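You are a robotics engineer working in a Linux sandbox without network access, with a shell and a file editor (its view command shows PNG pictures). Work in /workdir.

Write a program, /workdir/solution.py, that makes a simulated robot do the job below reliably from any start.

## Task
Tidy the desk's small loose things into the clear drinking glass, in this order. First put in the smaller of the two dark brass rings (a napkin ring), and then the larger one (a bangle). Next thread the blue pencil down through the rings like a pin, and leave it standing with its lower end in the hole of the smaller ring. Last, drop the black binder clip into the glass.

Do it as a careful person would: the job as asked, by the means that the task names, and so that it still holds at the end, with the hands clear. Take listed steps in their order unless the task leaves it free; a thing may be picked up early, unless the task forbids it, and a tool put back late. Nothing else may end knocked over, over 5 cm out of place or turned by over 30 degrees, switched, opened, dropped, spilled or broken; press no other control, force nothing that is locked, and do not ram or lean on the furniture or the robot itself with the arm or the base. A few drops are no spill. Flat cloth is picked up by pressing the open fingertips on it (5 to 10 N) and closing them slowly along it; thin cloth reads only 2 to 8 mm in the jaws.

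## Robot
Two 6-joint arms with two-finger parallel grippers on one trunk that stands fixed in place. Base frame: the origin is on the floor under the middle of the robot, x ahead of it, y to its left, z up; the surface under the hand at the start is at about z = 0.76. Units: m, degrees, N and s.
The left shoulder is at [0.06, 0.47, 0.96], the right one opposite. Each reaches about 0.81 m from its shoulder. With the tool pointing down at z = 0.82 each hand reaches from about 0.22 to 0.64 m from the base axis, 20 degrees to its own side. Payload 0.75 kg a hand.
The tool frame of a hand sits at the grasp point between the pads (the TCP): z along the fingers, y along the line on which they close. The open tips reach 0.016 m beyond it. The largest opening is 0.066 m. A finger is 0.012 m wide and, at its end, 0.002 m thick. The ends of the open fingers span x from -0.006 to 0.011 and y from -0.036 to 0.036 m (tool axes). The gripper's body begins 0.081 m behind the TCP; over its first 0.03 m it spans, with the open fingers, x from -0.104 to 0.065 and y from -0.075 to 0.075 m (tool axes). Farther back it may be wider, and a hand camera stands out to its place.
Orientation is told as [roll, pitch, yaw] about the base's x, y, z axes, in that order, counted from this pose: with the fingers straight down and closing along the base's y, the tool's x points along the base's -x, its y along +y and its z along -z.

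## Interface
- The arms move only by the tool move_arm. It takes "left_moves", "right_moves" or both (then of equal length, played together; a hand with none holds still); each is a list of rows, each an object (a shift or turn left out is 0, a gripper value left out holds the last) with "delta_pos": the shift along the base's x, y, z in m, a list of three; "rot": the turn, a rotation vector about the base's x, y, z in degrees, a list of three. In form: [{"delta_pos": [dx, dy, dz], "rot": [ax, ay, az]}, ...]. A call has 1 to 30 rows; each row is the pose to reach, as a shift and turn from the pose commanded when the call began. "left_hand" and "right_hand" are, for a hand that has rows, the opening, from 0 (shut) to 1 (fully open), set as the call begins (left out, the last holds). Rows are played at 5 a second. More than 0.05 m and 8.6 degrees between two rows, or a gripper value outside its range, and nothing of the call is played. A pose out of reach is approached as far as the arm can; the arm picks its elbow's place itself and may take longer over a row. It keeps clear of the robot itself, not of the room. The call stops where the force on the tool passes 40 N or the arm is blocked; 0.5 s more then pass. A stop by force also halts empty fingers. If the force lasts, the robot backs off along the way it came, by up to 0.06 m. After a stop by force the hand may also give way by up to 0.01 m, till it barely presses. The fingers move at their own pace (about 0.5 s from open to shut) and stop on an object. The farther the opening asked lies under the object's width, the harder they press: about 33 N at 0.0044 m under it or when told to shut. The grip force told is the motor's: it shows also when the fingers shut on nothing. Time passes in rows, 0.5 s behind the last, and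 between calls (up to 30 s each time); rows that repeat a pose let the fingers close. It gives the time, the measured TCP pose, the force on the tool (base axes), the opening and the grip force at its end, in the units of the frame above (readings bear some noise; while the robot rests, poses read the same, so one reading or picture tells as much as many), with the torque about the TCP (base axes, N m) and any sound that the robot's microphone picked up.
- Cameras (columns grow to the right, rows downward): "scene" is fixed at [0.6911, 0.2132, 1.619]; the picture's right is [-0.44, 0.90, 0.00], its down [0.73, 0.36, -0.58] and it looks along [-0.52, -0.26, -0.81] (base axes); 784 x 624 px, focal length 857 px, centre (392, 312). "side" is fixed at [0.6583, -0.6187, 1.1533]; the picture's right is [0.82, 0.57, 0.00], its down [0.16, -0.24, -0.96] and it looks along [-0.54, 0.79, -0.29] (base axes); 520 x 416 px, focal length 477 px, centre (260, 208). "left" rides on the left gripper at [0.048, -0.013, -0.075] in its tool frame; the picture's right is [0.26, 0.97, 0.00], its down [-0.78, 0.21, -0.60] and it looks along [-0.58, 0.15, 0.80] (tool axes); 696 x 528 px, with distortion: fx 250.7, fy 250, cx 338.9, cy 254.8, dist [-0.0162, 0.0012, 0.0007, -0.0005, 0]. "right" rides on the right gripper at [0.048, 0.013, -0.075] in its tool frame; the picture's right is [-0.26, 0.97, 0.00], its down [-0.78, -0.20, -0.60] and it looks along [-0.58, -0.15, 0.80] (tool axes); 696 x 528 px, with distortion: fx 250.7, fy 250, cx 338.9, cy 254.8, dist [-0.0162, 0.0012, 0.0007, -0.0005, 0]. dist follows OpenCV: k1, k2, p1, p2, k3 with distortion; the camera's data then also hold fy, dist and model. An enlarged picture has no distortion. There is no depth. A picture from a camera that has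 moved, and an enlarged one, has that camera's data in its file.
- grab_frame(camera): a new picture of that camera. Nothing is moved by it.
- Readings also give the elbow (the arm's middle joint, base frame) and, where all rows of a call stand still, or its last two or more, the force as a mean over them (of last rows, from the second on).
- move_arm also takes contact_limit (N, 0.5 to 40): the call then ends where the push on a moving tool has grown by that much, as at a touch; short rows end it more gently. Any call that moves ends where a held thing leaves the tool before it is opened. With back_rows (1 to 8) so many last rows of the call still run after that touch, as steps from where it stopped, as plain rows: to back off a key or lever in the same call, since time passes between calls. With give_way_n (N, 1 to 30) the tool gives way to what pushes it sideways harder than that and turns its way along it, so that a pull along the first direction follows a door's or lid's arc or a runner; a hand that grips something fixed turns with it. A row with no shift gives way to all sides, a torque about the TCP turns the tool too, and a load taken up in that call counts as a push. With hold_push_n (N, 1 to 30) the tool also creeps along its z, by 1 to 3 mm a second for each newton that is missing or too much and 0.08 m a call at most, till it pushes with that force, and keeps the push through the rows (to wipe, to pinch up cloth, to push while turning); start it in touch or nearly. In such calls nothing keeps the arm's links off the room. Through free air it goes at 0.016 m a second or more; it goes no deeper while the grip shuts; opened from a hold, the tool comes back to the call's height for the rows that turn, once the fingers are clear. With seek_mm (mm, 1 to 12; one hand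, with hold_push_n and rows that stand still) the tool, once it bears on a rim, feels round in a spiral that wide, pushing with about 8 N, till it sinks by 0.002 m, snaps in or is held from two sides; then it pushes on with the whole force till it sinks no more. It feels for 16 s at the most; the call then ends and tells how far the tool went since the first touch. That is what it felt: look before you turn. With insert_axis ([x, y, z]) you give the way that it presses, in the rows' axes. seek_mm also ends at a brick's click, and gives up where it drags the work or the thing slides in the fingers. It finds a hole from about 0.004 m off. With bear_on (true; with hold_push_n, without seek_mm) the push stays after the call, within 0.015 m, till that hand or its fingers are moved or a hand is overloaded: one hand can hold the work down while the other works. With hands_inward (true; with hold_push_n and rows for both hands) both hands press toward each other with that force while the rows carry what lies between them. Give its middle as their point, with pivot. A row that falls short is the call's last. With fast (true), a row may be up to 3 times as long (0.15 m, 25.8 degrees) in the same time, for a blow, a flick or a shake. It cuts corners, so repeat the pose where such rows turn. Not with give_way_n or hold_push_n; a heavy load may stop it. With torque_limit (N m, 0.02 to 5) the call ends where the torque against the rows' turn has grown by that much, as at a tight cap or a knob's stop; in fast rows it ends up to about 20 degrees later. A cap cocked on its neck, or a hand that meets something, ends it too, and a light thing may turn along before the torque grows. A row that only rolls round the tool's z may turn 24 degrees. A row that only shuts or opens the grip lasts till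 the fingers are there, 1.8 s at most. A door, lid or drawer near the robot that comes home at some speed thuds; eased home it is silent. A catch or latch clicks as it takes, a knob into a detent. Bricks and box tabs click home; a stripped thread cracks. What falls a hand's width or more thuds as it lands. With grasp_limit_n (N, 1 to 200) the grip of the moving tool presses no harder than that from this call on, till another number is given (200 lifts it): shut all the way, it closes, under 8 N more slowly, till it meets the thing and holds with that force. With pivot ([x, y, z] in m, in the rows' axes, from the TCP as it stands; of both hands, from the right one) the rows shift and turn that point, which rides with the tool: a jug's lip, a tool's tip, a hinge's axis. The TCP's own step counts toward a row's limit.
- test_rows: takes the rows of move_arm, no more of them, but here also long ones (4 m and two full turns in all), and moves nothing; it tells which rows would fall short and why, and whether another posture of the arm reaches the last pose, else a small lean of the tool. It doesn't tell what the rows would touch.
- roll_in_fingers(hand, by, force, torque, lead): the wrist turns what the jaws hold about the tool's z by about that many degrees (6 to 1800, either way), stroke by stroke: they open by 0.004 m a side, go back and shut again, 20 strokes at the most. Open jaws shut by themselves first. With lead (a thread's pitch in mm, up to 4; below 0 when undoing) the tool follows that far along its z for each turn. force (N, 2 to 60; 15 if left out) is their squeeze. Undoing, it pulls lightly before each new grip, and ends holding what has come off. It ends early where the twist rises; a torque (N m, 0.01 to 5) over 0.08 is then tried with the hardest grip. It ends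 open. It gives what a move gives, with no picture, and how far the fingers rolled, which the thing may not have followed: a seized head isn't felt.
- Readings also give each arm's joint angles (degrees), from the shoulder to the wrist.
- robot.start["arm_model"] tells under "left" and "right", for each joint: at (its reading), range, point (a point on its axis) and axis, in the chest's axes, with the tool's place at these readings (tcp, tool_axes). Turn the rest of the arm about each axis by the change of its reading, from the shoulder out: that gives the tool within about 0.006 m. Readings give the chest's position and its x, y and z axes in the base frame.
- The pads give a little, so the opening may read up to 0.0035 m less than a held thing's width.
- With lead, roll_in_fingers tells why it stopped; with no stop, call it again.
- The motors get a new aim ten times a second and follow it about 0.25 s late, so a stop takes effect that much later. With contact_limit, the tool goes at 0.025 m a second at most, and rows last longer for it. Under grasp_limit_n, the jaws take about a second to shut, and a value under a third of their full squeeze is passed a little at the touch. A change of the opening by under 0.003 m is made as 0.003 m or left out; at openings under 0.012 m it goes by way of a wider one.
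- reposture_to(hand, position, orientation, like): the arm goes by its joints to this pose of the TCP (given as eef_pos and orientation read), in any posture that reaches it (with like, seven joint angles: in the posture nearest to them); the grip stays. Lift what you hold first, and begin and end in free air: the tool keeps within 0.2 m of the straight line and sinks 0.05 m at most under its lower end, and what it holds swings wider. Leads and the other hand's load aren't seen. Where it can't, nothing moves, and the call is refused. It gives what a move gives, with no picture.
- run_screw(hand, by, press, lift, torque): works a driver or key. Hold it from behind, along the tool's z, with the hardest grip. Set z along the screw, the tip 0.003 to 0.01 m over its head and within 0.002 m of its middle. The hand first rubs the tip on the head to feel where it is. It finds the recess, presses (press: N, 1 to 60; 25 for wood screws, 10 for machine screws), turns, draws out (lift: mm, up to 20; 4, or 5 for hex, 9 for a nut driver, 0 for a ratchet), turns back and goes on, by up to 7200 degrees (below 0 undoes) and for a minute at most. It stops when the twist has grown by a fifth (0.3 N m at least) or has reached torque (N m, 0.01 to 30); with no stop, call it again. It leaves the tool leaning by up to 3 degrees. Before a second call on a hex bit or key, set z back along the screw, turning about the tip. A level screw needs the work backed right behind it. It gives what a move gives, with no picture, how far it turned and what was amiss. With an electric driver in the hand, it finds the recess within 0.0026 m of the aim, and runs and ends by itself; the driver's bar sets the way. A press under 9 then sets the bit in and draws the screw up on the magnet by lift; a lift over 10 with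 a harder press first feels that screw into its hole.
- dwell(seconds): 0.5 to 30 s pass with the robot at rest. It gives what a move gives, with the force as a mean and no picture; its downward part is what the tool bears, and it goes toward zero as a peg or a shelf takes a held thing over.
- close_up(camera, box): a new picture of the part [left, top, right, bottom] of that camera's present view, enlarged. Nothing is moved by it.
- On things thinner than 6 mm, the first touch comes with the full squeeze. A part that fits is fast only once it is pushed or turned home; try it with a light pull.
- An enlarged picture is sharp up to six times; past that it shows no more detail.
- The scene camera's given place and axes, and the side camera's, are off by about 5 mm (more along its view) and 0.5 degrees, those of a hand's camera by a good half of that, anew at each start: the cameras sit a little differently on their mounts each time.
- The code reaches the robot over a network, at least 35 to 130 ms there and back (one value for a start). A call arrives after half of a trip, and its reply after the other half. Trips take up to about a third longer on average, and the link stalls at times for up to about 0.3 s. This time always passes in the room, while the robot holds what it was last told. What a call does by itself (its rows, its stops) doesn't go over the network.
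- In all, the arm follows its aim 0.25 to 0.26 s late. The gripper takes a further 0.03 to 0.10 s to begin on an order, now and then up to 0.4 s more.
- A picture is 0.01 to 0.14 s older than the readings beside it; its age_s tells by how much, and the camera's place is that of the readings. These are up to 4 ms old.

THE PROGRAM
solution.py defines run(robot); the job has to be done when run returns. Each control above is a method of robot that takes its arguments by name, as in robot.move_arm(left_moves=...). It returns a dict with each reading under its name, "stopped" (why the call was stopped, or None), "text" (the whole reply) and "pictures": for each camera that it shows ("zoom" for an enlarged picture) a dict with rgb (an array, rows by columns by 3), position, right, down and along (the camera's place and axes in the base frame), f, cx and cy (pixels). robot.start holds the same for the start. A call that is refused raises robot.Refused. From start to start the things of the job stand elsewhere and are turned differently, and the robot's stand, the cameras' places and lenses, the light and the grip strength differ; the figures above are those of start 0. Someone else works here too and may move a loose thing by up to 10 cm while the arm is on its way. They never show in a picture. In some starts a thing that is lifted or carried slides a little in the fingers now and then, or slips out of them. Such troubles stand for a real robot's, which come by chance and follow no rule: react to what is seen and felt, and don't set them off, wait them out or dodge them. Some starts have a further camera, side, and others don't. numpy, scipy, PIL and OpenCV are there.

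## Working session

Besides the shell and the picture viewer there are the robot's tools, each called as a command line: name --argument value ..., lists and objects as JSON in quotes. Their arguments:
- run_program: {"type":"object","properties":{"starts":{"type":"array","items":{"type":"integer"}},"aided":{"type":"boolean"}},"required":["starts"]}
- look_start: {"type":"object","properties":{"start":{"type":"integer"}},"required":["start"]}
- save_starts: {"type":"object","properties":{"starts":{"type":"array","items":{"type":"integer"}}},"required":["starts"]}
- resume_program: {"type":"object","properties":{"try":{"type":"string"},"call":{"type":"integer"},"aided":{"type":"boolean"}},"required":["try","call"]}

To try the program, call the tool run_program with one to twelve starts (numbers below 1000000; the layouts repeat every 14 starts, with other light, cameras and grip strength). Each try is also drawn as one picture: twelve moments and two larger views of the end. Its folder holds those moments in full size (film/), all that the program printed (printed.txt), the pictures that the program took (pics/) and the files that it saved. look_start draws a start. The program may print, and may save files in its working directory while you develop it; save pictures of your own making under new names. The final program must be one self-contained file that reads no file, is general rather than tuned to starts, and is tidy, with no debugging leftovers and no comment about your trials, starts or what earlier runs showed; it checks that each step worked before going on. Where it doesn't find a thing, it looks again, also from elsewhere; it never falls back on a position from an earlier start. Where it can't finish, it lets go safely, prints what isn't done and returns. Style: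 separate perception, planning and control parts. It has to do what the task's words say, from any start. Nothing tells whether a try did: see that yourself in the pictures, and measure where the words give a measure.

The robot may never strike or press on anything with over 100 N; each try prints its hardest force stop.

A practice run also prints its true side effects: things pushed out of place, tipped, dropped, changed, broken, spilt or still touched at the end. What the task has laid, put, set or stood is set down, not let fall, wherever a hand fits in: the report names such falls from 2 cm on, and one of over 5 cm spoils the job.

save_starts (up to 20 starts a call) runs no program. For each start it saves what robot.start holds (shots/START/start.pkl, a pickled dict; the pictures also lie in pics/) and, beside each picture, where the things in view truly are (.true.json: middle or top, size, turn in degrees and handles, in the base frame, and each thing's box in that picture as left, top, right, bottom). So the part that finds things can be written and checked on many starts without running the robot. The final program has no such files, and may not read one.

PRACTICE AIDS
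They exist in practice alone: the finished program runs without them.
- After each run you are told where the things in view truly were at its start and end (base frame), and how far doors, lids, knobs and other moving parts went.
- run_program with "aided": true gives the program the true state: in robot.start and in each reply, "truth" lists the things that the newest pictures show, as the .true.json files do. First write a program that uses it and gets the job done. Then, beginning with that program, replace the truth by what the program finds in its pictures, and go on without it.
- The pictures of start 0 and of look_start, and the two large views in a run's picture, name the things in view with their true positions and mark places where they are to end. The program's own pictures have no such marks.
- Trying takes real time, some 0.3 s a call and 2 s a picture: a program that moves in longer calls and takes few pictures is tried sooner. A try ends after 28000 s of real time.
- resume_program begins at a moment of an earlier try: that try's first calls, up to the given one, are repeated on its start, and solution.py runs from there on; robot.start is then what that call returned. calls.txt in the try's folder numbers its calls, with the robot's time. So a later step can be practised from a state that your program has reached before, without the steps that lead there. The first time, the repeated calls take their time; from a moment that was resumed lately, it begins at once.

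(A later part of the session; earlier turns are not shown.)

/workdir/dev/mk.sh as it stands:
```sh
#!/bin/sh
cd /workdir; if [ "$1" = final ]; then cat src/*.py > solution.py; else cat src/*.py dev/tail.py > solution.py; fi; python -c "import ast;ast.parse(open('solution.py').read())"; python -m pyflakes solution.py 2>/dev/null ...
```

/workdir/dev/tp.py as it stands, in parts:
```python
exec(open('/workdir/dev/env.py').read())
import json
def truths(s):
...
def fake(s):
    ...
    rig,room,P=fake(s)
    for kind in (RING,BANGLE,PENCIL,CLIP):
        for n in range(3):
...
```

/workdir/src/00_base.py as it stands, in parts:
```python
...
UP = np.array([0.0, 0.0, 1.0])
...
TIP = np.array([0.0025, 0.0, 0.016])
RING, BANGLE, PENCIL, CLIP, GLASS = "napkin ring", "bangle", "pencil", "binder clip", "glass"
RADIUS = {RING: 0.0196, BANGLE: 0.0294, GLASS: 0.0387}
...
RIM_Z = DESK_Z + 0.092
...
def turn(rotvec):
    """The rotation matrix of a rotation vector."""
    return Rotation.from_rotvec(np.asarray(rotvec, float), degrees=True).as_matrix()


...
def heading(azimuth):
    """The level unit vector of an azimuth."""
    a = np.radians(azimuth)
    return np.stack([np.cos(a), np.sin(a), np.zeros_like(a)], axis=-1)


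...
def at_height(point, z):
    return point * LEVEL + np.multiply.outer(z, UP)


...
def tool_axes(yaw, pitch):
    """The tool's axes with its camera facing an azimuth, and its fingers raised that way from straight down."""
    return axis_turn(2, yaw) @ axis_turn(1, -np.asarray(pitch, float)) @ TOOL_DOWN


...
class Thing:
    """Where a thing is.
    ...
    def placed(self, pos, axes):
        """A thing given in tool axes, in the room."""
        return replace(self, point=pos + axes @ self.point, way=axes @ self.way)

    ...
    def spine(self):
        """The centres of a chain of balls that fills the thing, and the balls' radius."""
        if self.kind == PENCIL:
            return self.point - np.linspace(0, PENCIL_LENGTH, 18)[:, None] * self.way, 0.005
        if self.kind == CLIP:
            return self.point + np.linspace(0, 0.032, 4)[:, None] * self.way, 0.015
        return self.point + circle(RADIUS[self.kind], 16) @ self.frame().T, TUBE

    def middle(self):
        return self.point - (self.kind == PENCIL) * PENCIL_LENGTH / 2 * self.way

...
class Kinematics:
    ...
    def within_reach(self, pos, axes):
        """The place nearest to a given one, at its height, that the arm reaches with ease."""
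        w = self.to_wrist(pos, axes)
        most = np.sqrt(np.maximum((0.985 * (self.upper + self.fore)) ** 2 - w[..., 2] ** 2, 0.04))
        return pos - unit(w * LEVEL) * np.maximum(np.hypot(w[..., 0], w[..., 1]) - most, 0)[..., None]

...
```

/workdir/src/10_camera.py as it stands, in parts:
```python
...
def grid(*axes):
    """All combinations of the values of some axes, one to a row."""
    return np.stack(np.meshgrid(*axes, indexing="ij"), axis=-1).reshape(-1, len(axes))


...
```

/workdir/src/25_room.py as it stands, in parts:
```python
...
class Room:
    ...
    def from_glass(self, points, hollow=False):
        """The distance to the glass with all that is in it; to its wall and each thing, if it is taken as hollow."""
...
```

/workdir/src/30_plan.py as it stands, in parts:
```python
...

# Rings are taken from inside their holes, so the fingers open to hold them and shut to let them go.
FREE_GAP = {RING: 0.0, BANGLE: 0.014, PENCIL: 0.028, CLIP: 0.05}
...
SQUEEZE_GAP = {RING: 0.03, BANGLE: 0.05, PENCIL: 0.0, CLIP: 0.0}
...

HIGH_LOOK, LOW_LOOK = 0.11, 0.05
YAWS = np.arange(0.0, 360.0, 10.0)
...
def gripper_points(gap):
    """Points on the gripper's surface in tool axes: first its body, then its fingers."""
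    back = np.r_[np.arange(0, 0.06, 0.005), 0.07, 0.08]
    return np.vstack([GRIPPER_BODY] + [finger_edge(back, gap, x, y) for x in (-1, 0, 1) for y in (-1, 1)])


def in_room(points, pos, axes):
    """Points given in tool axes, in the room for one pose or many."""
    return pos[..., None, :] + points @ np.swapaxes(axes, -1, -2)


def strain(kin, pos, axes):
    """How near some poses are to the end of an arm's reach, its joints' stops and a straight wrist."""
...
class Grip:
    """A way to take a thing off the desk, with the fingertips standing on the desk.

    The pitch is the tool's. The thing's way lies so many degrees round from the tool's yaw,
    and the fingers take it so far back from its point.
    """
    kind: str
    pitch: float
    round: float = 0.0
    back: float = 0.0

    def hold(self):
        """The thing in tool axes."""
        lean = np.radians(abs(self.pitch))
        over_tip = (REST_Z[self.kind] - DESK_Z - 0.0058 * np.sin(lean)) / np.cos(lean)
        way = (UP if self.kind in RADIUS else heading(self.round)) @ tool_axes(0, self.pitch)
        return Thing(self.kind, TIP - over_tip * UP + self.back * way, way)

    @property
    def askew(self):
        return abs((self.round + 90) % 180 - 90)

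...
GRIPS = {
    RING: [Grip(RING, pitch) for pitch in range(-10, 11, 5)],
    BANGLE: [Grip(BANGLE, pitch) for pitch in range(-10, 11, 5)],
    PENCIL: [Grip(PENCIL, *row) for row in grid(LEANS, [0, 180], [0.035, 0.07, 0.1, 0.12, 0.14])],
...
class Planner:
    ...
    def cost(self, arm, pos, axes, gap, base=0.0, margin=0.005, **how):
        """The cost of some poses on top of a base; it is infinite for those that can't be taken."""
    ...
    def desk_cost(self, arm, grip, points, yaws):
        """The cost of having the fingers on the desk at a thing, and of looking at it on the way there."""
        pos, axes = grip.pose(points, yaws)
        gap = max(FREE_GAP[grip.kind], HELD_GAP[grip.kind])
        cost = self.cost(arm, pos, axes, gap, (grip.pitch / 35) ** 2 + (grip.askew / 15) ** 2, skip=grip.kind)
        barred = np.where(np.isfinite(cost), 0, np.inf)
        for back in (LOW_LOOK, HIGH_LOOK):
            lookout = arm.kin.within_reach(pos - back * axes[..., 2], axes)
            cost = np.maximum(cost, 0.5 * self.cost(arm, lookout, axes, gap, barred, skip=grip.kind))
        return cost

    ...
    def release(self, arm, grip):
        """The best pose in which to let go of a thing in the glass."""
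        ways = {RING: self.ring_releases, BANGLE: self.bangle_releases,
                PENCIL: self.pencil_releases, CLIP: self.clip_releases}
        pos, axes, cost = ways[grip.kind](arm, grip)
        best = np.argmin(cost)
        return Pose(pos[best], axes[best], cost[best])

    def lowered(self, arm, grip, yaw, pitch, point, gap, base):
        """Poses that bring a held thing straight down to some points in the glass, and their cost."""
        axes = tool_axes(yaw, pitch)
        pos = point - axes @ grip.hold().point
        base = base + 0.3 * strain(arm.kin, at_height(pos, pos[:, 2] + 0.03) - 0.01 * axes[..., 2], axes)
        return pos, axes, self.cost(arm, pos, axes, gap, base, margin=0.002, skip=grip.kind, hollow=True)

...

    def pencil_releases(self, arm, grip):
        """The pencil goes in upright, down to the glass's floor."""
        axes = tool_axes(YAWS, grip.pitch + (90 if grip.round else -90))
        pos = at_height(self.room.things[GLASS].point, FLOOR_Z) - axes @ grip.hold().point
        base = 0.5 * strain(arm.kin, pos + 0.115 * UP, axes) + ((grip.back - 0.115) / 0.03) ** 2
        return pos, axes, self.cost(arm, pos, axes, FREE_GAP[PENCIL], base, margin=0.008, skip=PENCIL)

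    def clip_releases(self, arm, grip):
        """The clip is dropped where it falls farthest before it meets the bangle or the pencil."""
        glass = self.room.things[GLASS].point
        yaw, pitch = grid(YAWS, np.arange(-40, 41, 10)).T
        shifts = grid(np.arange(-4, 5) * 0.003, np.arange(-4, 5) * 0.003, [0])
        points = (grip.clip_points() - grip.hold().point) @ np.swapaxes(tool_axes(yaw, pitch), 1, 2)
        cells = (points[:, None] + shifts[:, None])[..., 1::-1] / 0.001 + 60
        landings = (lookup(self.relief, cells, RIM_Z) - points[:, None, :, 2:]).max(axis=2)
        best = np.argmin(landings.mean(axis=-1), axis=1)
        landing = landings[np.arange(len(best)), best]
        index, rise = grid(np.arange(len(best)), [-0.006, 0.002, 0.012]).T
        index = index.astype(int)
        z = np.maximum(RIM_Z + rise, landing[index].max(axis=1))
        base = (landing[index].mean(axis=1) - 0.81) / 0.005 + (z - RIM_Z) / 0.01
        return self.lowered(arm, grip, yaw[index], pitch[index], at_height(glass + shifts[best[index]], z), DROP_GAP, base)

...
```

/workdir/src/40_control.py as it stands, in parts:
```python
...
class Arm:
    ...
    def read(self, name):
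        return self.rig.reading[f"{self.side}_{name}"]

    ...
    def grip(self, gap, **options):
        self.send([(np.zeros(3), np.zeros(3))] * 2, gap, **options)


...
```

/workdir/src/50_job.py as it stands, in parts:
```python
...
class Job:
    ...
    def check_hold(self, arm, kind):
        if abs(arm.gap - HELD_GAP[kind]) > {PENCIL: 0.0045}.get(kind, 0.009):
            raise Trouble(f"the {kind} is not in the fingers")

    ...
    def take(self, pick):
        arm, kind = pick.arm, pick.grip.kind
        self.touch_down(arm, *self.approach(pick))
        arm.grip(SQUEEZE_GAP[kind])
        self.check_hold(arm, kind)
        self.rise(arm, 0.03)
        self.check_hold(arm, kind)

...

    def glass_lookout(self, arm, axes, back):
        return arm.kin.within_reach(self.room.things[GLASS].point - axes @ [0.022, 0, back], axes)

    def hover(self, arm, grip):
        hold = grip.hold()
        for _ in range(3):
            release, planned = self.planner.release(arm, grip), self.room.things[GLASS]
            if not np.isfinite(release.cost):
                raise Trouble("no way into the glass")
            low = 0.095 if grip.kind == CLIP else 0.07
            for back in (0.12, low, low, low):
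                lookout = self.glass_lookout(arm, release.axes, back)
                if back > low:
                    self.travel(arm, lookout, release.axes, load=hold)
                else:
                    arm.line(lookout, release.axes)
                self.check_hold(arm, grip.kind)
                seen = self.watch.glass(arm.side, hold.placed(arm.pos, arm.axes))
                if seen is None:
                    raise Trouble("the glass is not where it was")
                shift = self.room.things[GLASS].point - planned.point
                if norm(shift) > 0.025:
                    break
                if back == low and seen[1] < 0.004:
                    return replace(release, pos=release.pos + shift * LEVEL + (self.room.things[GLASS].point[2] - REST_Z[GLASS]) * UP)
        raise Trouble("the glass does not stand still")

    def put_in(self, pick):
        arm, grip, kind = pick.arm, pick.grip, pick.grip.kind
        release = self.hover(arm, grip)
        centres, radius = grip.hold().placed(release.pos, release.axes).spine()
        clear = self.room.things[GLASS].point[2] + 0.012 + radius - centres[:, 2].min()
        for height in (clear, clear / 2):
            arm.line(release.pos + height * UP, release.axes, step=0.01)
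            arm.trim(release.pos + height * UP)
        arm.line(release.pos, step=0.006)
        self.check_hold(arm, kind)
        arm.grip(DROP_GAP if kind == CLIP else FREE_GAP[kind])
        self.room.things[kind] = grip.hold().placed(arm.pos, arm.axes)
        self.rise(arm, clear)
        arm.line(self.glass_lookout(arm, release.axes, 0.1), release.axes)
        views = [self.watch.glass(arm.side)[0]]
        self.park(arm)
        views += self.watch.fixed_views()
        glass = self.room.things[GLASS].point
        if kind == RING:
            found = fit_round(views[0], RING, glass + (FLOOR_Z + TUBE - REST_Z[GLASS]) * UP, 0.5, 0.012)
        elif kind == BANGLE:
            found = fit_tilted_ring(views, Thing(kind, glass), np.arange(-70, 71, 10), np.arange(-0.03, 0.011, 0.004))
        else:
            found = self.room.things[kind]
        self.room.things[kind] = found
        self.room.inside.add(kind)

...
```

```bash
cd /workdir && mkdir -p bak && cp -r src bak/src_inside && python - <<'E'
p='src/30_plan.py'; s=open(p).read()
a=s.index("# Rings are taken from inside"); b=s.index("HIGH_LOOK, LOW_LOOK")
s=s[:a]+'''# The jaws' opening on the way to a thing, as they hold it, and as they let it go in the glass.
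FREE_GAP = {RING: 0.032, BANGLE: 0.036, PENCIL: 0.028, CLIP: 0.05}
HELD_GAP = {RING: 0.012, BANGLE: 0.012, PENCIL: 0.007, CLIP: 0.031}
DROP_GAP = {RING: 0.019, BANGLE: 0.026, PENCIL: 0.028, CLIP: 0.039}

'''+s[b:]
s=s.replace('''        way = (UP if self.kind in RADIUS else heading(self.round)) @ tool_axes(0, self.pitch)
        return Thing(self.kind, TIP - over_tip * UP + self.back * way, way)
''','''        ahead, up = np.array([heading(self.round), UP]) @ tool_axes(0, self.pitch)
        return Thing(self.kind, TIP - over_tip * UP + self.back * ahead, up if self.kind in RADIUS else ahead)
''')
s=s.replace("return abs((self.round + 90) % 180 - 90)","return abs((self.round + 90) % 180 - 90) * (self.kind == CLIP)")
s=s.replace('''    The pitch is the tool's. The thing's way lies so many degrees round from the tool's yaw,
    and the fingers take it so far back from its point.
''','''    The pitch is the tool's. The thing's point lies so many degrees round from the tool's yaw,
    and the fingers take it so far back from that point. Rings are taken by their wall.
''')
s=s.replace("RING: [Grip(RING, pitch) for pitch in range(-10, 11, 5)],","RING: [Grip(RING, *row) for row in grid(range(-20, 21, 10), [-90, 90], [0.019])],")
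s=s.replace("BANGLE: [Grip(BANGLE, pitch) for pitch in range(-10, 11, 5)],","BANGLE: [Grip(BANGLE, *row) for row in grid(range(-30, 31, 10), [-90, 90], [0.029])],")
s=s.replace("        gap = max(FREE_GAP[grip.kind], HELD_GAP[grip.kind])\n","        gap = FREE_GAP[grip.kind]\n")
a=s.index("    def lowered("); b=s.index("    def pencil_releases")
s=s[:a]+'''    def lowered(self, arm, grip, axes, point, base):
        """Poses that bring a held thing straight down to some points in the glass, and their cost."""
        pos = point - axes @ grip.hold().point
        base = base + 0.3 * strain(arm.kin, pos + 0.03 * UP - 0.01 * axes[..., 2], axes)
        return pos, axes, self.cost(arm, pos, axes, DROP_GAP[grip.kind], base, margin=0.002, skip=grip.kind, hollow=True)

    def ring_releases(self, arm, grip):
        """The napkin ring goes in as deep as the fingers fit; it hangs aslant, so that they stand in the middle."""
        yaw, slant, pitch, ahead, depth = grid(YAWS, [15, 22], [-10, 0, 10], [0.0, 0.003], [0.028, 0.034, 0.04]).T
        axes = turn(slant[:, None] * heading(yaw + grip.round + 90)) @ tool_axes(yaw, grip.pitch + pitch)
        point = at_height(self.room.things[GLASS].point + ahead[:, None] * heading(yaw + grip.round), RIM_Z - depth)
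        return self.lowered(arm, grip, axes, point, (pitch / 8) ** 2 + (0.04 - depth) / 0.005)

    def bangle_releases(self, arm, grip):
        """The bangle is as wide as the glass, and passes its mouth only at a slant."""
        yaw, askew = grid(YAWS, [-40, -20, 0, 20, 40]).T
        axes = turn(30 * heading(yaw + grip.round + 90 + askew)) @ tool_axes(yaw, grip.pitch)
        return self.lowered(arm, grip, axes, at_height(self.room.things[GLASS].point, RIM_Z + 0.002), (askew / 30) ** 2)

'''+s[b:]
s=s.replace("self.cost(arm, pos, axes, FREE_GAP[PENCIL], base, margin=0.008, skip=PENCIL)","self.cost(arm, pos, axes, DROP_GAP[PENCIL], base, margin=0.008, skip=PENCIL)")
s=s.replace("return self.lowered(arm, grip, yaw[index], pitch[index], at_height(glass + shifts[best[index]], z), DROP_GAP, base)","return self.lowered(arm, grip, tool_axes(yaw[index], pitch[index]), at_height(glass + shifts[best[index]], z), base)")
open(p,'w').write(s)
p='src/50_job.py'; s=open(p).read()
s=s.replace("if abs(arm.gap - HELD_GAP[kind]) > {PENCIL: 0.0045}.get(kind, 0.009):","if abs(arm.gap - HELD_GAP[kind]) > {PENCIL: 0.0045}.get(kind, 0.006):")
s=s.replace("arm.grip(SQUEEZE_GAP[kind])","arm.grip(0.0)")
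s=s.replace("arm.grip(DROP_GAP if kind == CLIP else FREE_GAP[kind])","arm.grip(DROP_GAP[kind])")
s=s.replace('''    def glass_lookout(self, arm, axes, back):
        return arm.kin.within_reach(self.room.things[GLASS].point - axes @ [0.022, 0, back], axes)
''','''    def glass_lookout(self, arm, axes, back, hold=None):
        glass = self.room.things[GLASS].point
        pos = glass - axes @ [0.022, 0, back]
        if hold:
            centres, radius = hold.placed(pos, axes).spine()
            pos[2] += max(glass[2] + 0.025 + radius - centres[:, 2].min(), 0)
        return arm.kin.within_reach(pos, axes)
''')
s=s.replace("lookout = self.glass_lookout(arm, release.axes, back)","lookout = self.glass_lookout(arm, release.axes, back, hold)")
open(p,'w').write(s)
E
sed -i 's/for kind in (RING,BANGLE,PENCIL,CLIP):/for kind in (RING,BANGLE,PENCIL,CLIP)[:int(os.environ.get("N",4))]:/; s/^import json/import json,os/' dev/tp.py
dev/mk.sh; N=2 python dev/tp.py 0 1 2 3 4 5 6 7 8 9 10 11 12 13 2>&1 | cut -c1-200
```

```text
0 napkin r yaw 180 p 0.0 r90.0 b0.019 cost 3.1 [1.0s] rel (180, 0) z 0.824 c 3.1
0 bangle r yaw 200 p 0.0 r-90.0 b0.029 cost 0.0 [0.3s] rel (300, 0) z 0.854 c 0.0
1 napkin r yaw 180 p 0.0 r-90.0 b0.019 cost 3.1 [1.3s] rel (40, 0) z 0.824 c 3.1
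1 bangle l yaw 230 p 10.0 r90.0 b0.029 cost 0.3 [0.3s] rel (320, 12) z 0.854 c 0.0
2 napkin l yaw 210 p 0.0 r-90.0 b0.019 cost 3.1 [0.8s] rel (210, 0) z 0.824 c 3.1
2 bangle r yaw 140 p 0.0 r90.0 b0.029 cost 0.0 [0.2s] rel (140, 0) z 0.854 c 0.0
3 napkin r yaw 290 p 0.0 r90.0 b0.019 cost 3.7 [1.0s] rel (150, 0) z 0.824 c 3.7
3 bangle r yaw 10 p 0.0 r90.0 b0.029 cost 0.0 [0.3s] rel (150, 0) z 0.854 c 0.0
4 napkin r yaw 270 p 0.0 r-90.0 b0.019 cost 3.2 [1.1s] rel (330, 0) z 0.824 c 3.2
4 bangle r yaw 20 p 0.0 r90.0 b0.029 cost 0.0 [0.3s] rel (160, 0) z 0.854 c 0.0
5 napkin r yaw 30 p 0.0 r90.0 b0.019 cost 3.6 [0.8s] rel (100, 0) z 0.824 c 3.1
5 bangle r yaw 250 p 0.0 r90.0 b0.029 cost 0.0 [0.2s] rel (100, 0) z 0.854 c 0.0
6 napkin r yaw 170 p 0.0 r90.0 b0.019 cost 3.1 [1.1s] rel (170, 0) z 0.824 c 3.1
6 bangle r yaw 80 p 0.0 r-90.0 b0.029 cost 0.0 [0.3s] rel (0, 0) z 0.854 c 0.0
7 napkin r yaw 10 p 0.0 r90.0 b0.019 cost 3.1 [1.3s] rel (80, 0) z 0.824 c 3.1
7 bangle r yaw 290 p 0.0 r90.0 b0.029 cost 0.0 [0.3s] rel (60, 0) z 0.854 c 0.0
8 napkin l yaw 180 p 0.0 r90.0 b0.019 cost 3.1 [0.8s] rel (20, 0) z 0.824 c 3.1
8 bangle l yaw 90 p -30.0 r-90.0 b0.029 cost 0.7 [0.2s] rel (130, -34) z 0.854 c 0.0
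9 napkin r yaw 10 p 0.0 r90.0 b0.019 cost 3.1 [1.4s] rel (120, 0) z 0.824 c 3.1
9 bangle r yaw 20 p 0.0 r-90.0 b0.029 cost 0.0 [0.3s] rel (30, 0) z 0.854 c 0.0
10 napkin l yaw 210 p 0.0 r-90.0 b0.019 cost 3.1 [0.9s] rel (200, 0) z 0.824 c 3.1
10 bangle r yaw 140 p -20.0 r90.0 b0.029 cost 0.3 [0.2s] rel (180, -23) z 0.854 c 0.0
11 napkin r yaw 180 p 0.0 r-90.0 b0.019 cost 3.1 [1.2s] rel (330, 0) z 0.824 c 3.1
11 bangle r yaw 60 p 0.0 r-90.0 b0.029 cost 0.0 [0.3s] rel (310, 0) z 0.854 c 0.0
12 napkin r yaw 340 p 0.0 r-90.0 b0.019 cost 3.2 [1.1s] rel (330, 0) z 0.824 c 3.2
12 bangle r yaw 180 p 0.0 r90.0 b0.029 cost 0.0 [0.3s] rel (160, 0) z 0.854 c 0.0
13 napkin r yaw 280 p 0.0 r90.0 b0.019 cost 3.1 [1.0s] rel (90, 0) z 0.824 c 3.1
13 bangle r yaw 90 p 10.0 r-90.0 b0.029 cost 0.1 [0.2s] rel (300, 12) z 0.854 c 0.0
```

```bash
cd /workdir && cat > dev/t8.py <<'E'
exec(open('/workdir/dev/tp.py').read().split("if __name__")[0])
rig,room,P=fake(0); g=Grip(RING,0,90,0.019); G=room.things[GLASS].point
for gap in (0.013,0.017,0.019):
  print('gap',gap)
  for depth in (0.028,0.034,0.038,0.042,0.046):
    out=[]
    for ahead in (0,0.003,0.005):
        best=[]
        for slant in range(10,45,3):
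            axes=turn(slant*heading(180.))@tool_axes(0,0)
            pos=at_height(G+ahead*heading(90.),RIM_Z-depth)-axes@g.hold().point
            best.append((room.from_glass(in_room(gripper_points(gap),pos,axes),True).min(),slant))
        out.append('a%.3f: %.1f mm at %d'%(ahead,max(best)[0]*1000,max(best)[1]))
    print(depth,out)
E
python dev/t8.py
```

```text
gap 0.013
0.028 ['a0.000: 5.6 mm at 25', 'a0.003: 8.1 mm at 22', 'a0.005: 9.3 mm at 19']
0.034 ['a0.000: 4.9 mm at 22', 'a0.003: 6.7 mm at 19', 'a0.005: 7.1 mm at 16']
0.038 ['a0.000: 3.8 mm at 19', 'a0.003: 4.7 mm at 16', 'a0.005: 4.9 mm at 16']
0.042 ['a0.000: 3.5 mm at 19', 'a0.003: 4.2 mm at 16', 'a0.005: 3.5 mm at 13']
0.046 ['a0.000: 3.2 mm at 19', 'a0.003: 3.6 mm at 16', 'a0.005: 2.9 mm at 13']
gap 0.017
0.028 ['a0.000: 3.8 mm at 25', 'a0.003: 6.4 mm at 22', 'a0.005: 7.5 mm at 19']
0.034 ['a0.000: 3.1 mm at 22', 'a0.003: 5.0 mm at 19', 'a0.005: 5.2 mm at 16']
0.038 ['a0.000: 2.0 mm at 19', 'a0.003: 3.0 mm at 16', 'a0.005: 3.3 mm at 16']
0.042 ['a0.000: 1.6 mm at 19', 'a0.003: 2.3 mm at 16', 'a0.005: 1.9 mm at 13']
0.046 ['a0.000: 1.4 mm at 19', 'a0.003: 1.7 mm at 16', 'a0.005: 1.2 mm at 13']
gap 0.019
0.028 ['a0.000: 3.0 mm at 25', 'a0.003: 5.5 mm at 22', 'a0.005: 6.5 mm at 19']
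0.034 ['a0.000: 2.2 mm at 22', 'a0.003: 4.0 mm at 19', 'a0.005: 4.4 mm at 16']
0.038 ['a0.000: 1.0 mm at 19', 'a0.003: 2.0 mm at 16', 'a0.005: 2.5 mm at 16']
0.042 ['a0.000: 0.8 mm at 19', 'a0.003: 1.4 mm at 16', 'a0.005: 1.2 mm at 13']
0.046 ['a0.000: 0.5 mm at 19', 'a0.003: 0.7 mm at 16', 'a0.005: 0.2 mm at 13']
```

```bash
cd /workdir && python - <<'E'
p='src/30_plan.py'; s=open(p).read()
s=s.replace("DROP_GAP = {RING: 0.019,","DROP_GAP = {RING: 0.0175,")
s=s.replace('''        yaw, slant, pitch, ahead, depth = grid(YAWS, [15, 22], [-10, 0, 10], [0.0, 0.003], [0.028, 0.034, 0.04]).T
        axes = turn(slant[:, None] * heading(yaw + grip.round + 90)) @ tool_axes(yaw, grip.pitch + pitch)
        point = at_height(self.room.things[GLASS].point + ahead[:, None] * heading(yaw + grip.round), RIM_Z - depth)
        return self.lowered(arm, grip, axes, point, (pitch / 8) ** 2 + (0.04 - depth) / 0.005)
''','''        yaw, pitch, depth = grid(YAWS, [-10, 0, 10], [0.03, 0.034, 0.038]).T
        axes = turn(17 * heading(yaw + grip.round + 90)) @ tool_axes(yaw, grip.pitch + pitch)
        point = at_height(self.room.things[GLASS].point + 0.003 * heading(yaw + grip.round), RIM_Z - depth)
        return self.lowered(arm, grip, axes, point, (pitch / 8) ** 2 + (0.038 - depth) / 0.002)
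''')
open(p,'w').write(s)
E
dev/mk.sh; N=1 python dev/tp.py 0 3 4 12 2>&1 | cut -c1-200
```

```text
0 napkin r yaw 180 p 0.0 r90.0 b0.019 cost 1.8 [0.4s] rel (180, 0) z 0.814 c 1.8
3 napkin r yaw 290 p 0.0 r90.0 b0.019 cost 4.7 [0.3s] rel (150, 0) z 0.814 c 4.7
4 napkin r yaw 270 p 0.0 r-90.0 b0.019 cost 3.6 [0.3s] rel (330, 0) z 0.814 c 3.6
12 napkin l yaw 80 p -10.0 r-90.0 b0.019 cost 3.3 [0.4s] rel (80, 0) z 0.814 c 3.1
```

run_program --starts '[0,4]' --aided true

```text
start 0: the program ran to its end; ended at 327 s after 186 calls; force stops 0; side effects: none; picture: runs/021_start0/film.png
truly, at the start (base frame, m): napkin ring middle [0.239, -0.02, 0.766], turned 6.0 degrees; tumbler middle [0.391, 0.005, 0.806], turned 66.0 degrees; brass bangle middle [0.275, -0.122, 0.766], turned 121.0 degrees; pencil middle [0.239, 0.182, 0.764], turned 73.0 degrees; binder clip middle [0.484, -0.068, 0.768], turned 14.0 degrees; lid middle [0.575, 0.03, 0.844], turned -90.0 degrees; lid middle [0.54, -0.03, 0.799], turned -90.0 degrees; vitamin bottle middle [0.575, 0.03, 0.804], turned -90.0 degrees; balm jar middle [0.54, -0.03, 0.781], turned -90.0 degrees; stapled report middle [0.5, 0.32, 0.773], turned -70.0 degrees; file folder middle [0.55, 0.302, 0.798], turned 58.0 degrees; file folder middle [0.51, 0.326, 0.781], turned 14.0 degrees; lid middle [0.67, 0.09, 0.879], turned -90.0 degrees; letter middle [0.55, 0.32, 0.803], its own corners [[0.374, 0.313, 0.803], [0.512, 0.148, 0.803], [0.726, 0.327, 0.803], [0.587, 0.492, 0.803]], 100% lying open; stapled report middle [0.54, 0.32, 0.79], turned -30.0 degrees; file folder middle [0.47, 0.35, 0.764], turned -30.0 degrees
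truly, at the end (base frame, m): napkin ring middle [0.393, 0.003, 0.778], turned -33.0 degrees; tumbler middle [0.391, 0.005, 0.806], turned 66.0 degrees; brass bangle middle [0.391, 0.005, 0.834], turned -165.0 degrees; pencil middle [0.239, 0.182, 0.764], turned 73.0 degrees; binder clip middle [0.404, -0.099, 0.768], turned 3.0 degrees; usb stick middle [0.54, -0.2, 0.764], turned -20.0 degrees; lid middle [0.54, -0.03, 0.799], turned -90.0 degrees; balm jar middle [0.54, -0.03, 0.781], turned -90.0 degrees; stapled manual middle [0.425, -0.41, 0.763], turned -82.0 degrees; letter middle [0.41, -0.445, 0.787], its own corners [[0.273, -0.368, 0.79], [0.301, -0.555, 0.77], [0.547, -0.522, 0.789], [0.518, -0.335, 0.766]], 100% lying open; lid middle [0.575, 0.03, 0.844], turned -90.0 degrees; vitamin bottle middle [0.575, 0.03, 0.804], turned -90.0 degrees; monitor middle [0.7, -0.215, 0.975], turned -88.0 degrees; glasses case middle [0.65, -0.03, 0.78], turned -80.0 degrees; keyboard middle [0.445, -0.525, 0.778], turned -52.0 degrees; file folder middle [0.47, 0.35, 0.764], turned -30.0 degrees
truly, parts that move: keyboard enter key slides from 0 (shut) to 3 (open) mm: -0 at the start, -0 to -0 on the way, -0 at the end; keyboard print key slides from 0 (shut) to 3 (open) mm: -0 at the start, -0 to -0 on the way, -0 at the end; computer eject key slides from 0 (shut) to 3 (open) mm: -0 at the start, -0 to -0 on the way, -0 at the end; disc tray slides from 0 (shut) to 140 (open) mm: 0 at the start, 0 to 0 on the way, 0 at the end
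the pencil is not in the fingers
the pencil is not in the fingers
the pencil is not in the fingers
the pencil is not in the fingers
the pencil is not in the fingers
the binder clip is not where it was
the binder clip has moved
the binder clip is not where it was
the binder clip is not where it was
the binder clip is not where it was

start 4: the program ran to its end; ended at 277 s after 173 calls; force stops 0; side effects: none; picture: runs/021_start4/film.png
truly, at the start (base frame, m): napkin ring middle [0.333, -0.12, 0.766], turned -119.0 degrees; tumbler middle [0.33, 0.1, 0.806], turned -90.0 degrees; brass bangle middle [0.37, -0.009, 0.766], turned -115.0 degrees; pencil middle [0.314, 0.17, 0.764], turned 174.0 degrees; binder clip middle [0.472, -0.007, 0.768], turned 180.0 degrees; letter middle [0.41, -0.345, 0.787], its own corners [[0.273, -0.268, 0.79], [0.301, -0.455, 0.77], [0.547, -0.422, 0.789], [0.518, -0.235, 0.766]], 100% lying open; stapled manual middle [0.425, -0.31, 0.763], turned -82.0 degrees; lid middle [0.575, 0.13, 0.844], turned -90.0 degrees; lid middle [0.54, 0.07, 0.799], turned -90.0 degrees; usb stick middle [0.54, -0.1, 0.764], turned -20.0 degrees; monitor middle [0.7, -0.115, 0.975], turned -88.0 degrees; vitamin bottle middle [0.575, 0.13, 0.804], turned -90.0 degrees; balm jar middle [0.54, 0.07, 0.781], turned -90.0 degrees; keyboard middle [0.445, -0.425, 0.778], turned -52.0 degrees; lid middle [0.67, 0.19, 0.879], turned -90.0 degrees; file folder middle [0.55, 0.402, 0.798], turned 58.0 degrees
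truly, at the end (base frame, m): napkin ring middle [0.331, 0.106, 0.778], turned -88.0 degrees; tumbler middle [0.33, 0.1, 0.806], turned -91.0 degrees; brass bangle middle [0.33, 0.1, 0.834], turned 41.0 degrees; pencil middle [0.311, 0.077, 0.849], turned 58.0 degrees; binder clip middle [0.328, 0.101, 0.804], turned -49.0 degrees; letter middle [0.41, -0.345, 0.787], its own corners [[0.273, -0.268, 0.79], [0.301, -0.455, 0.77], [0.547, -0.422, 0.789], [0.518, -0.235, 0.766]], 100% lying open; keyboard middle [0.445, -0.425, 0.778], turned -52.0 degrees; keyboard enter key middle [0.485, -0.472, 0.786], slid to -0.0 (shut 0.0, open 0.003); file folder middle [0.51, 0.426, 0.781], turned 14.0 degrees; stapled report middle [0.5, 0.42, 0.773], turned -70.0 degrees; stapled manual middle [0.425, -0.31, 0.763], turned -82.0 degrees; legal pad middle [0.37, -0.58, 0.763], turned 10.0 degrees; letter middle [0.55, 0.42, 0.803], its own corners [[0.374, 0.413, 0.803], [0.513, 0.248, 0.803], [0.726, 0.427, 0.803], [0.588, 0.592, 0.803]], 100% lying open; file folder middle [0.55, 0.402, 0.798], turned 58.0 degrees; keyboard print key middle [0.551, -0.463, 0.786], slid to -0.0 (shut 0.0, open 0.003); monitor power key middle [0.661, -0.342, 0.863], slid to -0.0 (shut 0.0, open 0.003)
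truly, parts that move: monitor power key slides from 0 (shut) to 3 (open) mm: -0 at the start, -0 to -0 on the way, -0 at the end; keyboard enter key slides from 0 (shut) to 3 (open) mm: -0 at the start, -0 to -0 on the way, -0 at the end; keyboard print key slides from 0 (shut) to 3 (open) mm: -0 at the start, -0 to -0 on the way, -0 at the end
the pencil is not where it was
the binder clip is not where it was
the binder clip is not where it was
```

```bash
cd /workdir && grep -v -e check_hold -e ' trim ' -e 'rise' -e 'travel' runs/021_start0/log.txt | cut -c1-175 | sed -n '6,150p'
```

```text
  25.2   pic 0 scene
  25.2 pick [napkin ring] -> Pick(right G(napkin p0 r90 b0.019) yaw 180 c1.8 relay None) 
  34.3   pic 1 right
  34.3 thing [right napkin ring] -> <napkin [ 0.2341 -0.0155  0.7669] [0. 0. 1.] s0.76> 
  35.7   pic 2 right
  35.7 thing [right napkin ring] -> <napkin [ 0.2338 -0.015   0.7681] [0. 0. 1.] s0.76> 
  42.2 touch_down [right [0.2313 0.004  0.7781] yaw 180 p 0] -> None | [0.2319 0.0046 0.7789] gap 0.0329 F [ 0.  3. 18.]
  43.4 grip [0.0000] -> None | [0.2331 0.0024 0.7789] gap 0.0126 F [ -5. -13.  16.]
  44.6 release [right G(napkin p0 r90 b0.019)] -> Pose([0.3952 0.0194 0.8291] yaw 140 p -0 c1.8) 
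  47.7   TRUE napkin ring [0.344, -0.02, 0.947] -33.0 16
  47.7   pic 3 right
  47.7 glass [right <napkin [ 0.3407 -0.0155  0.9513] [-0.18 -0.22  0.96] s0.00>] -> [view 0.0032] 
  49.1   TRUE napkin ring [0.354, -0.014, 0.907] -33.0 17
  49.1   pic 4 right
  49.1 glass [right <napkin [ 0.3509 -0.0097  0.912 ] [-0.19 -0.24  0.95] s0.00>] -> [view 0.0009] 
  60.3 grip [0.0175] -> None | [0.3948 0.0177 0.8381] gap 0.0173 F [4. 5. 5.]
  63.6   TRUE napkin ring [0.393, 0.003, 0.778] -34.0 0
  63.6   pic 5 right
  63.6 glass [right] -> [view 0.0012] 
  70.9   pic 6 scene
  70.9 fixed_views [] -> [view] 
  70.9   pic 7 scene
  70.9 pick [bangle] -> Pick(right G(bangle p0 r-90 b0.029) yaw 270 c0.0 relay None) 
  76.0   pic 8 right
  76.0 thing [right bangle] -> <bangle [ 0.2726 -0.1176  0.7669] [0. 0. 1.] s0.78> 
  77.4   pic 9 right
  77.4 thing [right bangle] -> <bangle [ 0.2727 -0.1174  0.7673] [0. 0. 1.] s0.78> 
  83.1 touch_down [right [ 0.3017 -0.1199  0.7773] yaw 270 p 0] -> None | [ 0.3031 -0.1189  0.7784] gap 0.0360 F [ 0.  2. 13.]
  84.3 grip [0.0000] -> None | [ 0.3061 -0.1194  0.7785] gap 0.0124 F [2. 2. 9.]
  85.5 release [right G(bangle p0 r-90 b0.029)] -> Pose([0.3964 0.0261 0.8772] yaw 350 p 0 c0.0) 
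  89.9   TRUE brass bangle [0.396, -0.074, 0.926] -165.0 37
  89.9   pic 10 right
  89.9 glass [right <bangle [ 0.3973 -0.0735  0.9329] [-0.09 -0.51  0.85] s0.00>] -> [view 0.0090] 
  91.0   TRUE brass bangle [0.407, -0.057, 0.897] -164.0 36
  91.0   pic 11 right
  91.0 glass [right <bangle [ 0.4076 -0.0564  0.9038] [-0.09 -0.5   0.86] s0.00>] -> [view 0.0025] 
  99.2 grip [0.0260] -> None | [0.4036 0.0233 0.8824] gap 0.0264 F [3. 3. 6.]
 101.8   TRUE napkin ring [0.393, 0.003, 0.778] -33.0 0
 101.8   TRUE brass bangle [0.391, 0.005, 0.834] -165.0 36
 101.8   pic 12 right
 101.8 glass [right] -> [view 0.0023] 
 106.0   pic 13 scene
 106.0 fixed_views [] -> [view] 
 106.0 fit_tilted_ring [<bangle [0.3973 0.0059 0.8527] [0. 0. 1.] s0.00> arr(15,) arr(11,)] -> <bangle [0.3973 0.0067 0.8367] [-0.25 -0.52  0.82] s0.58> 
 106.0   pic 14 scene
 106.0 pick [pencil] -> Pick(left G(pencil p0 r180 b0.12) yaw -106 c4.1 relay None) 
 112.2   pic 15 left
 112.2 thing [left pencil] -> <pencil [0.2619 0.2693 0.764 ] [0.28 0.96 0.  ] s0.61> 
 113.6   pic 16 left
 113.6 thing [left pencil] -> <pencil [0.2632 0.2685 0.764 ] [0.28 0.96 0.  ] s0.57> 
 120.0 touch_down [left [0.2287 0.151  0.776 ] yaw 254 p 0] -> None | [0.2284 0.1493 0.7749] gap 0.0271 F [-1.  3. 23.]
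 125.9 grip [0.0000] -> None | [0.2278 0.1494 0.7749] gap 0.0253 F [-3.  4. 23.]
 127.3 grip [0.0280] -> None | [0.227  0.1495 0.7749] gap 0.0282 F [ 1. -2. -0.]
 134.4   pic 17 scene
 134.4 pick [pencil] -> Pick(left G(pencil p0 r180 b0.12) yaw -106 c2.3 relay None) 
 140.2   pic 18 left
 140.2 thing [left pencil] -> <pencil [0.2616 0.2684 0.764 ] [0.28 0.96 0.  ] s0.59> 
 141.7   pic 19 left
 141.7 thing [left pencil] -> <pencil [0.263  0.2685 0.764 ] [0.28 0.96 0.  ] s0.57> 
 148.4 touch_down [left [0.2285 0.151  0.776 ] yaw 254 p 0] -> None | [0.2287 0.1495 0.7751] gap 0.0281 F [-1. -2. 20.]
 154.2 grip [0.0000] -> None | [0.2284 0.1496 0.7751] gap 0.0271 F [-3.  4. 20.]
 156.3 grip [0.0280] -> None | [0.2285 0.1499 0.7751] gap 0.0281 F [-2.  3.  1.]
 163.4   pic 20 scene
 163.4 pick [pencil] -> Pick(left G(pencil p0 r180 b0.12) yaw -106 c2.3 relay None) 
 169.2   pic 21 left
 169.2 thing [left pencil] -> <pencil [0.2621 0.2697 0.764 ] [0.28 0.96 0.  ] s0.61> 
 170.5   pic 22 left
 170.5 thing [left pencil] -> <pencil [0.2631 0.2688 0.764 ] [0.28 0.96 0.  ] s0.56> 
 177.0 touch_down [left [0.2285 0.1512 0.776 ] yaw 254 p 0] -> None | [0.2279 0.1516 0.7751] gap 0.0268 F [ 1. -0. 22.]
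 182.8 grip [0.0000] -> None | [0.2273 0.1517 0.7751] gap 0.0244 F [-3.  6. 23.]
 184.5 grip [0.0280] -> None | [0.2269 0.1515 0.7752] gap 0.0285 F [ 0. -0.  0.]
 191.6   pic 23 scene
 191.6 pick [pencil] -> Pick(left G(pencil p0 r180 b0.12) yaw -106 c2.3 relay None) 
 197.3   pic 24 left
 197.3 thing [left pencil] -> <pencil [0.2618 0.2703 0.764 ] [0.28 0.96 0.  ] s0.60> 
 198.8   pic 25 left
 198.8 thing [left pencil] -> <pencil [0.2632 0.2686 0.764 ] [0.28 0.96 0.  ] s0.56> 
 205.3 touch_down [left [0.2286 0.151  0.776 ] yaw 254 p 0] -> None | [0.2289 0.1501 0.7748] gap 0.0283 F [-1. -0. 23.]
 211.1 grip [0.0000] -> None | [0.2287 0.1502 0.7748] gap 0.0278 F [-4.  5. 22.]
 213.1 grip [0.0280] -> None | [0.2286 0.1505 0.7749] gap 0.0285 F [-1.  3. -0.]
 220.1   pic 26 scene
 220.1 pick [pencil] -> Pick(left G(pencil p0 r180 b0.12) yaw -106 c2.3 relay None) 
 225.9   pic 27 left
 225.9 thing [left pencil] -> <pencil [0.2617 0.2692 0.764 ] [0.28 0.96 0.  ] s0.60> 
 227.5   pic 28 left
 227.5 thing [left pencil] -> <pencil [0.2631 0.2691 0.764 ] [0.28 0.96 0.  ] s0.57> 
 232.4 touch_down [left [0.2286 0.1516 0.776 ] yaw 254 p 0] -> None | [0.2288 0.1512 0.7748] gap 0.0283 F [-1.  3. 26.]
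 238.2 grip [0.0000] -> None | [0.2278 0.1517 0.7747] gap 0.0264 F [-5.  7. 23.]
 240.2 grip [0.0280] -> None | [0.2279 0.1521 0.7748] gap 0.0281 F [-2.  3. -1.]
 247.2   pic 29 scene
 247.2 pick [binder clip] -> Pick(right G(binder p-38 r180 b0.001) yaw -78 c5.8 relay None) 
 255.1   pic 30 right
 255.1 thing [right binder clip] -> None 
 256.9 grip [0.0500] -> None | [ 0.4918 -0.1575  0.8406] gap 0.0504 F [-6. -3.  4.]
 262.6   pic 31 scene
 262.6 pick [binder clip] -> Pick(right G(binder p-38 r180 b0.001) yaw -78 c5.8 relay None) 
 270.8   pic 32 right
 270.8 thing [right binder clip] -> <binder [ 0.4966 -0.0801  0.766 ] [-0.21  0.98  0.  ] s0.49> 
 272.3   TRUE binder clip [0.43, -0.089, 0.768] 9.0 0
 272.3   pic 33 right
 272.3 thing [right binder clip] -> <binder [ 0.4375 -0.1018  0.766 ] [-0.04  1.    0.  ] s0.58> 
 273.9 grip [0.0500] -> None | [ 0.5043 -0.1201  0.8127] gap 0.0504 F [-17.  -8.   4.]
 282.7   TRUE binder clip [0.404, -0.099, 0.768] 3.0 0
 282.7   pic 34 scene
 282.7 pick [binder clip] -> Pick(right G(binder p38 r0 b0.001) yaw 92 c5.4 relay None) 
 291.9   pic 35 right
 291.9 thing [right binder clip] -> None 
 293.7 grip [0.0500] -> None | [ 0.391  -0.1891  0.854 ] gap 0.0504 F [-10.  -6.   4.]
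 299.7   pic 36 scene
 299.7 pick [binder clip] -> Pick(right G(binder p38 r0 b0.001) yaw 92 c5.4 relay None) 
 307.9   pic 37 right
 307.9 thing [right binder clip] -> None 
 309.7 grip [0.0500] -> None | [ 0.3951 -0.1913  0.8575] gap 0.0504 F [-4. -5.  5.]
 315.7   pic 38 scene
 315.7 pick [binder clip] -> Pick(right G(binder p38 r0 b0.001) yaw 92 c5.4 relay None) 
 324.0   pic 39 right
 324.0 thing [right binder clip] -> None 
 325.8 grip [0.0500] -> None | [ 0.3916 -0.1916  0.8541] gap 0.0504 F [-9. -5.  4.]
 327.2 END [<glass [0.3973 0.0059 0.8527] [0. 0. 1.] s0.74> <binder [ 0.4026 -0.1141  0.766 ] [-0.03  1.    0.  ] s0.75> <napkin [0.402 0.004 0.777] [0. 0. 1.] s0.76> <bangle 
```

```bash
cd /workdir && python dev/rec.py 021_start0 16 30 32 33 35 37
```

```text
(no output)
```

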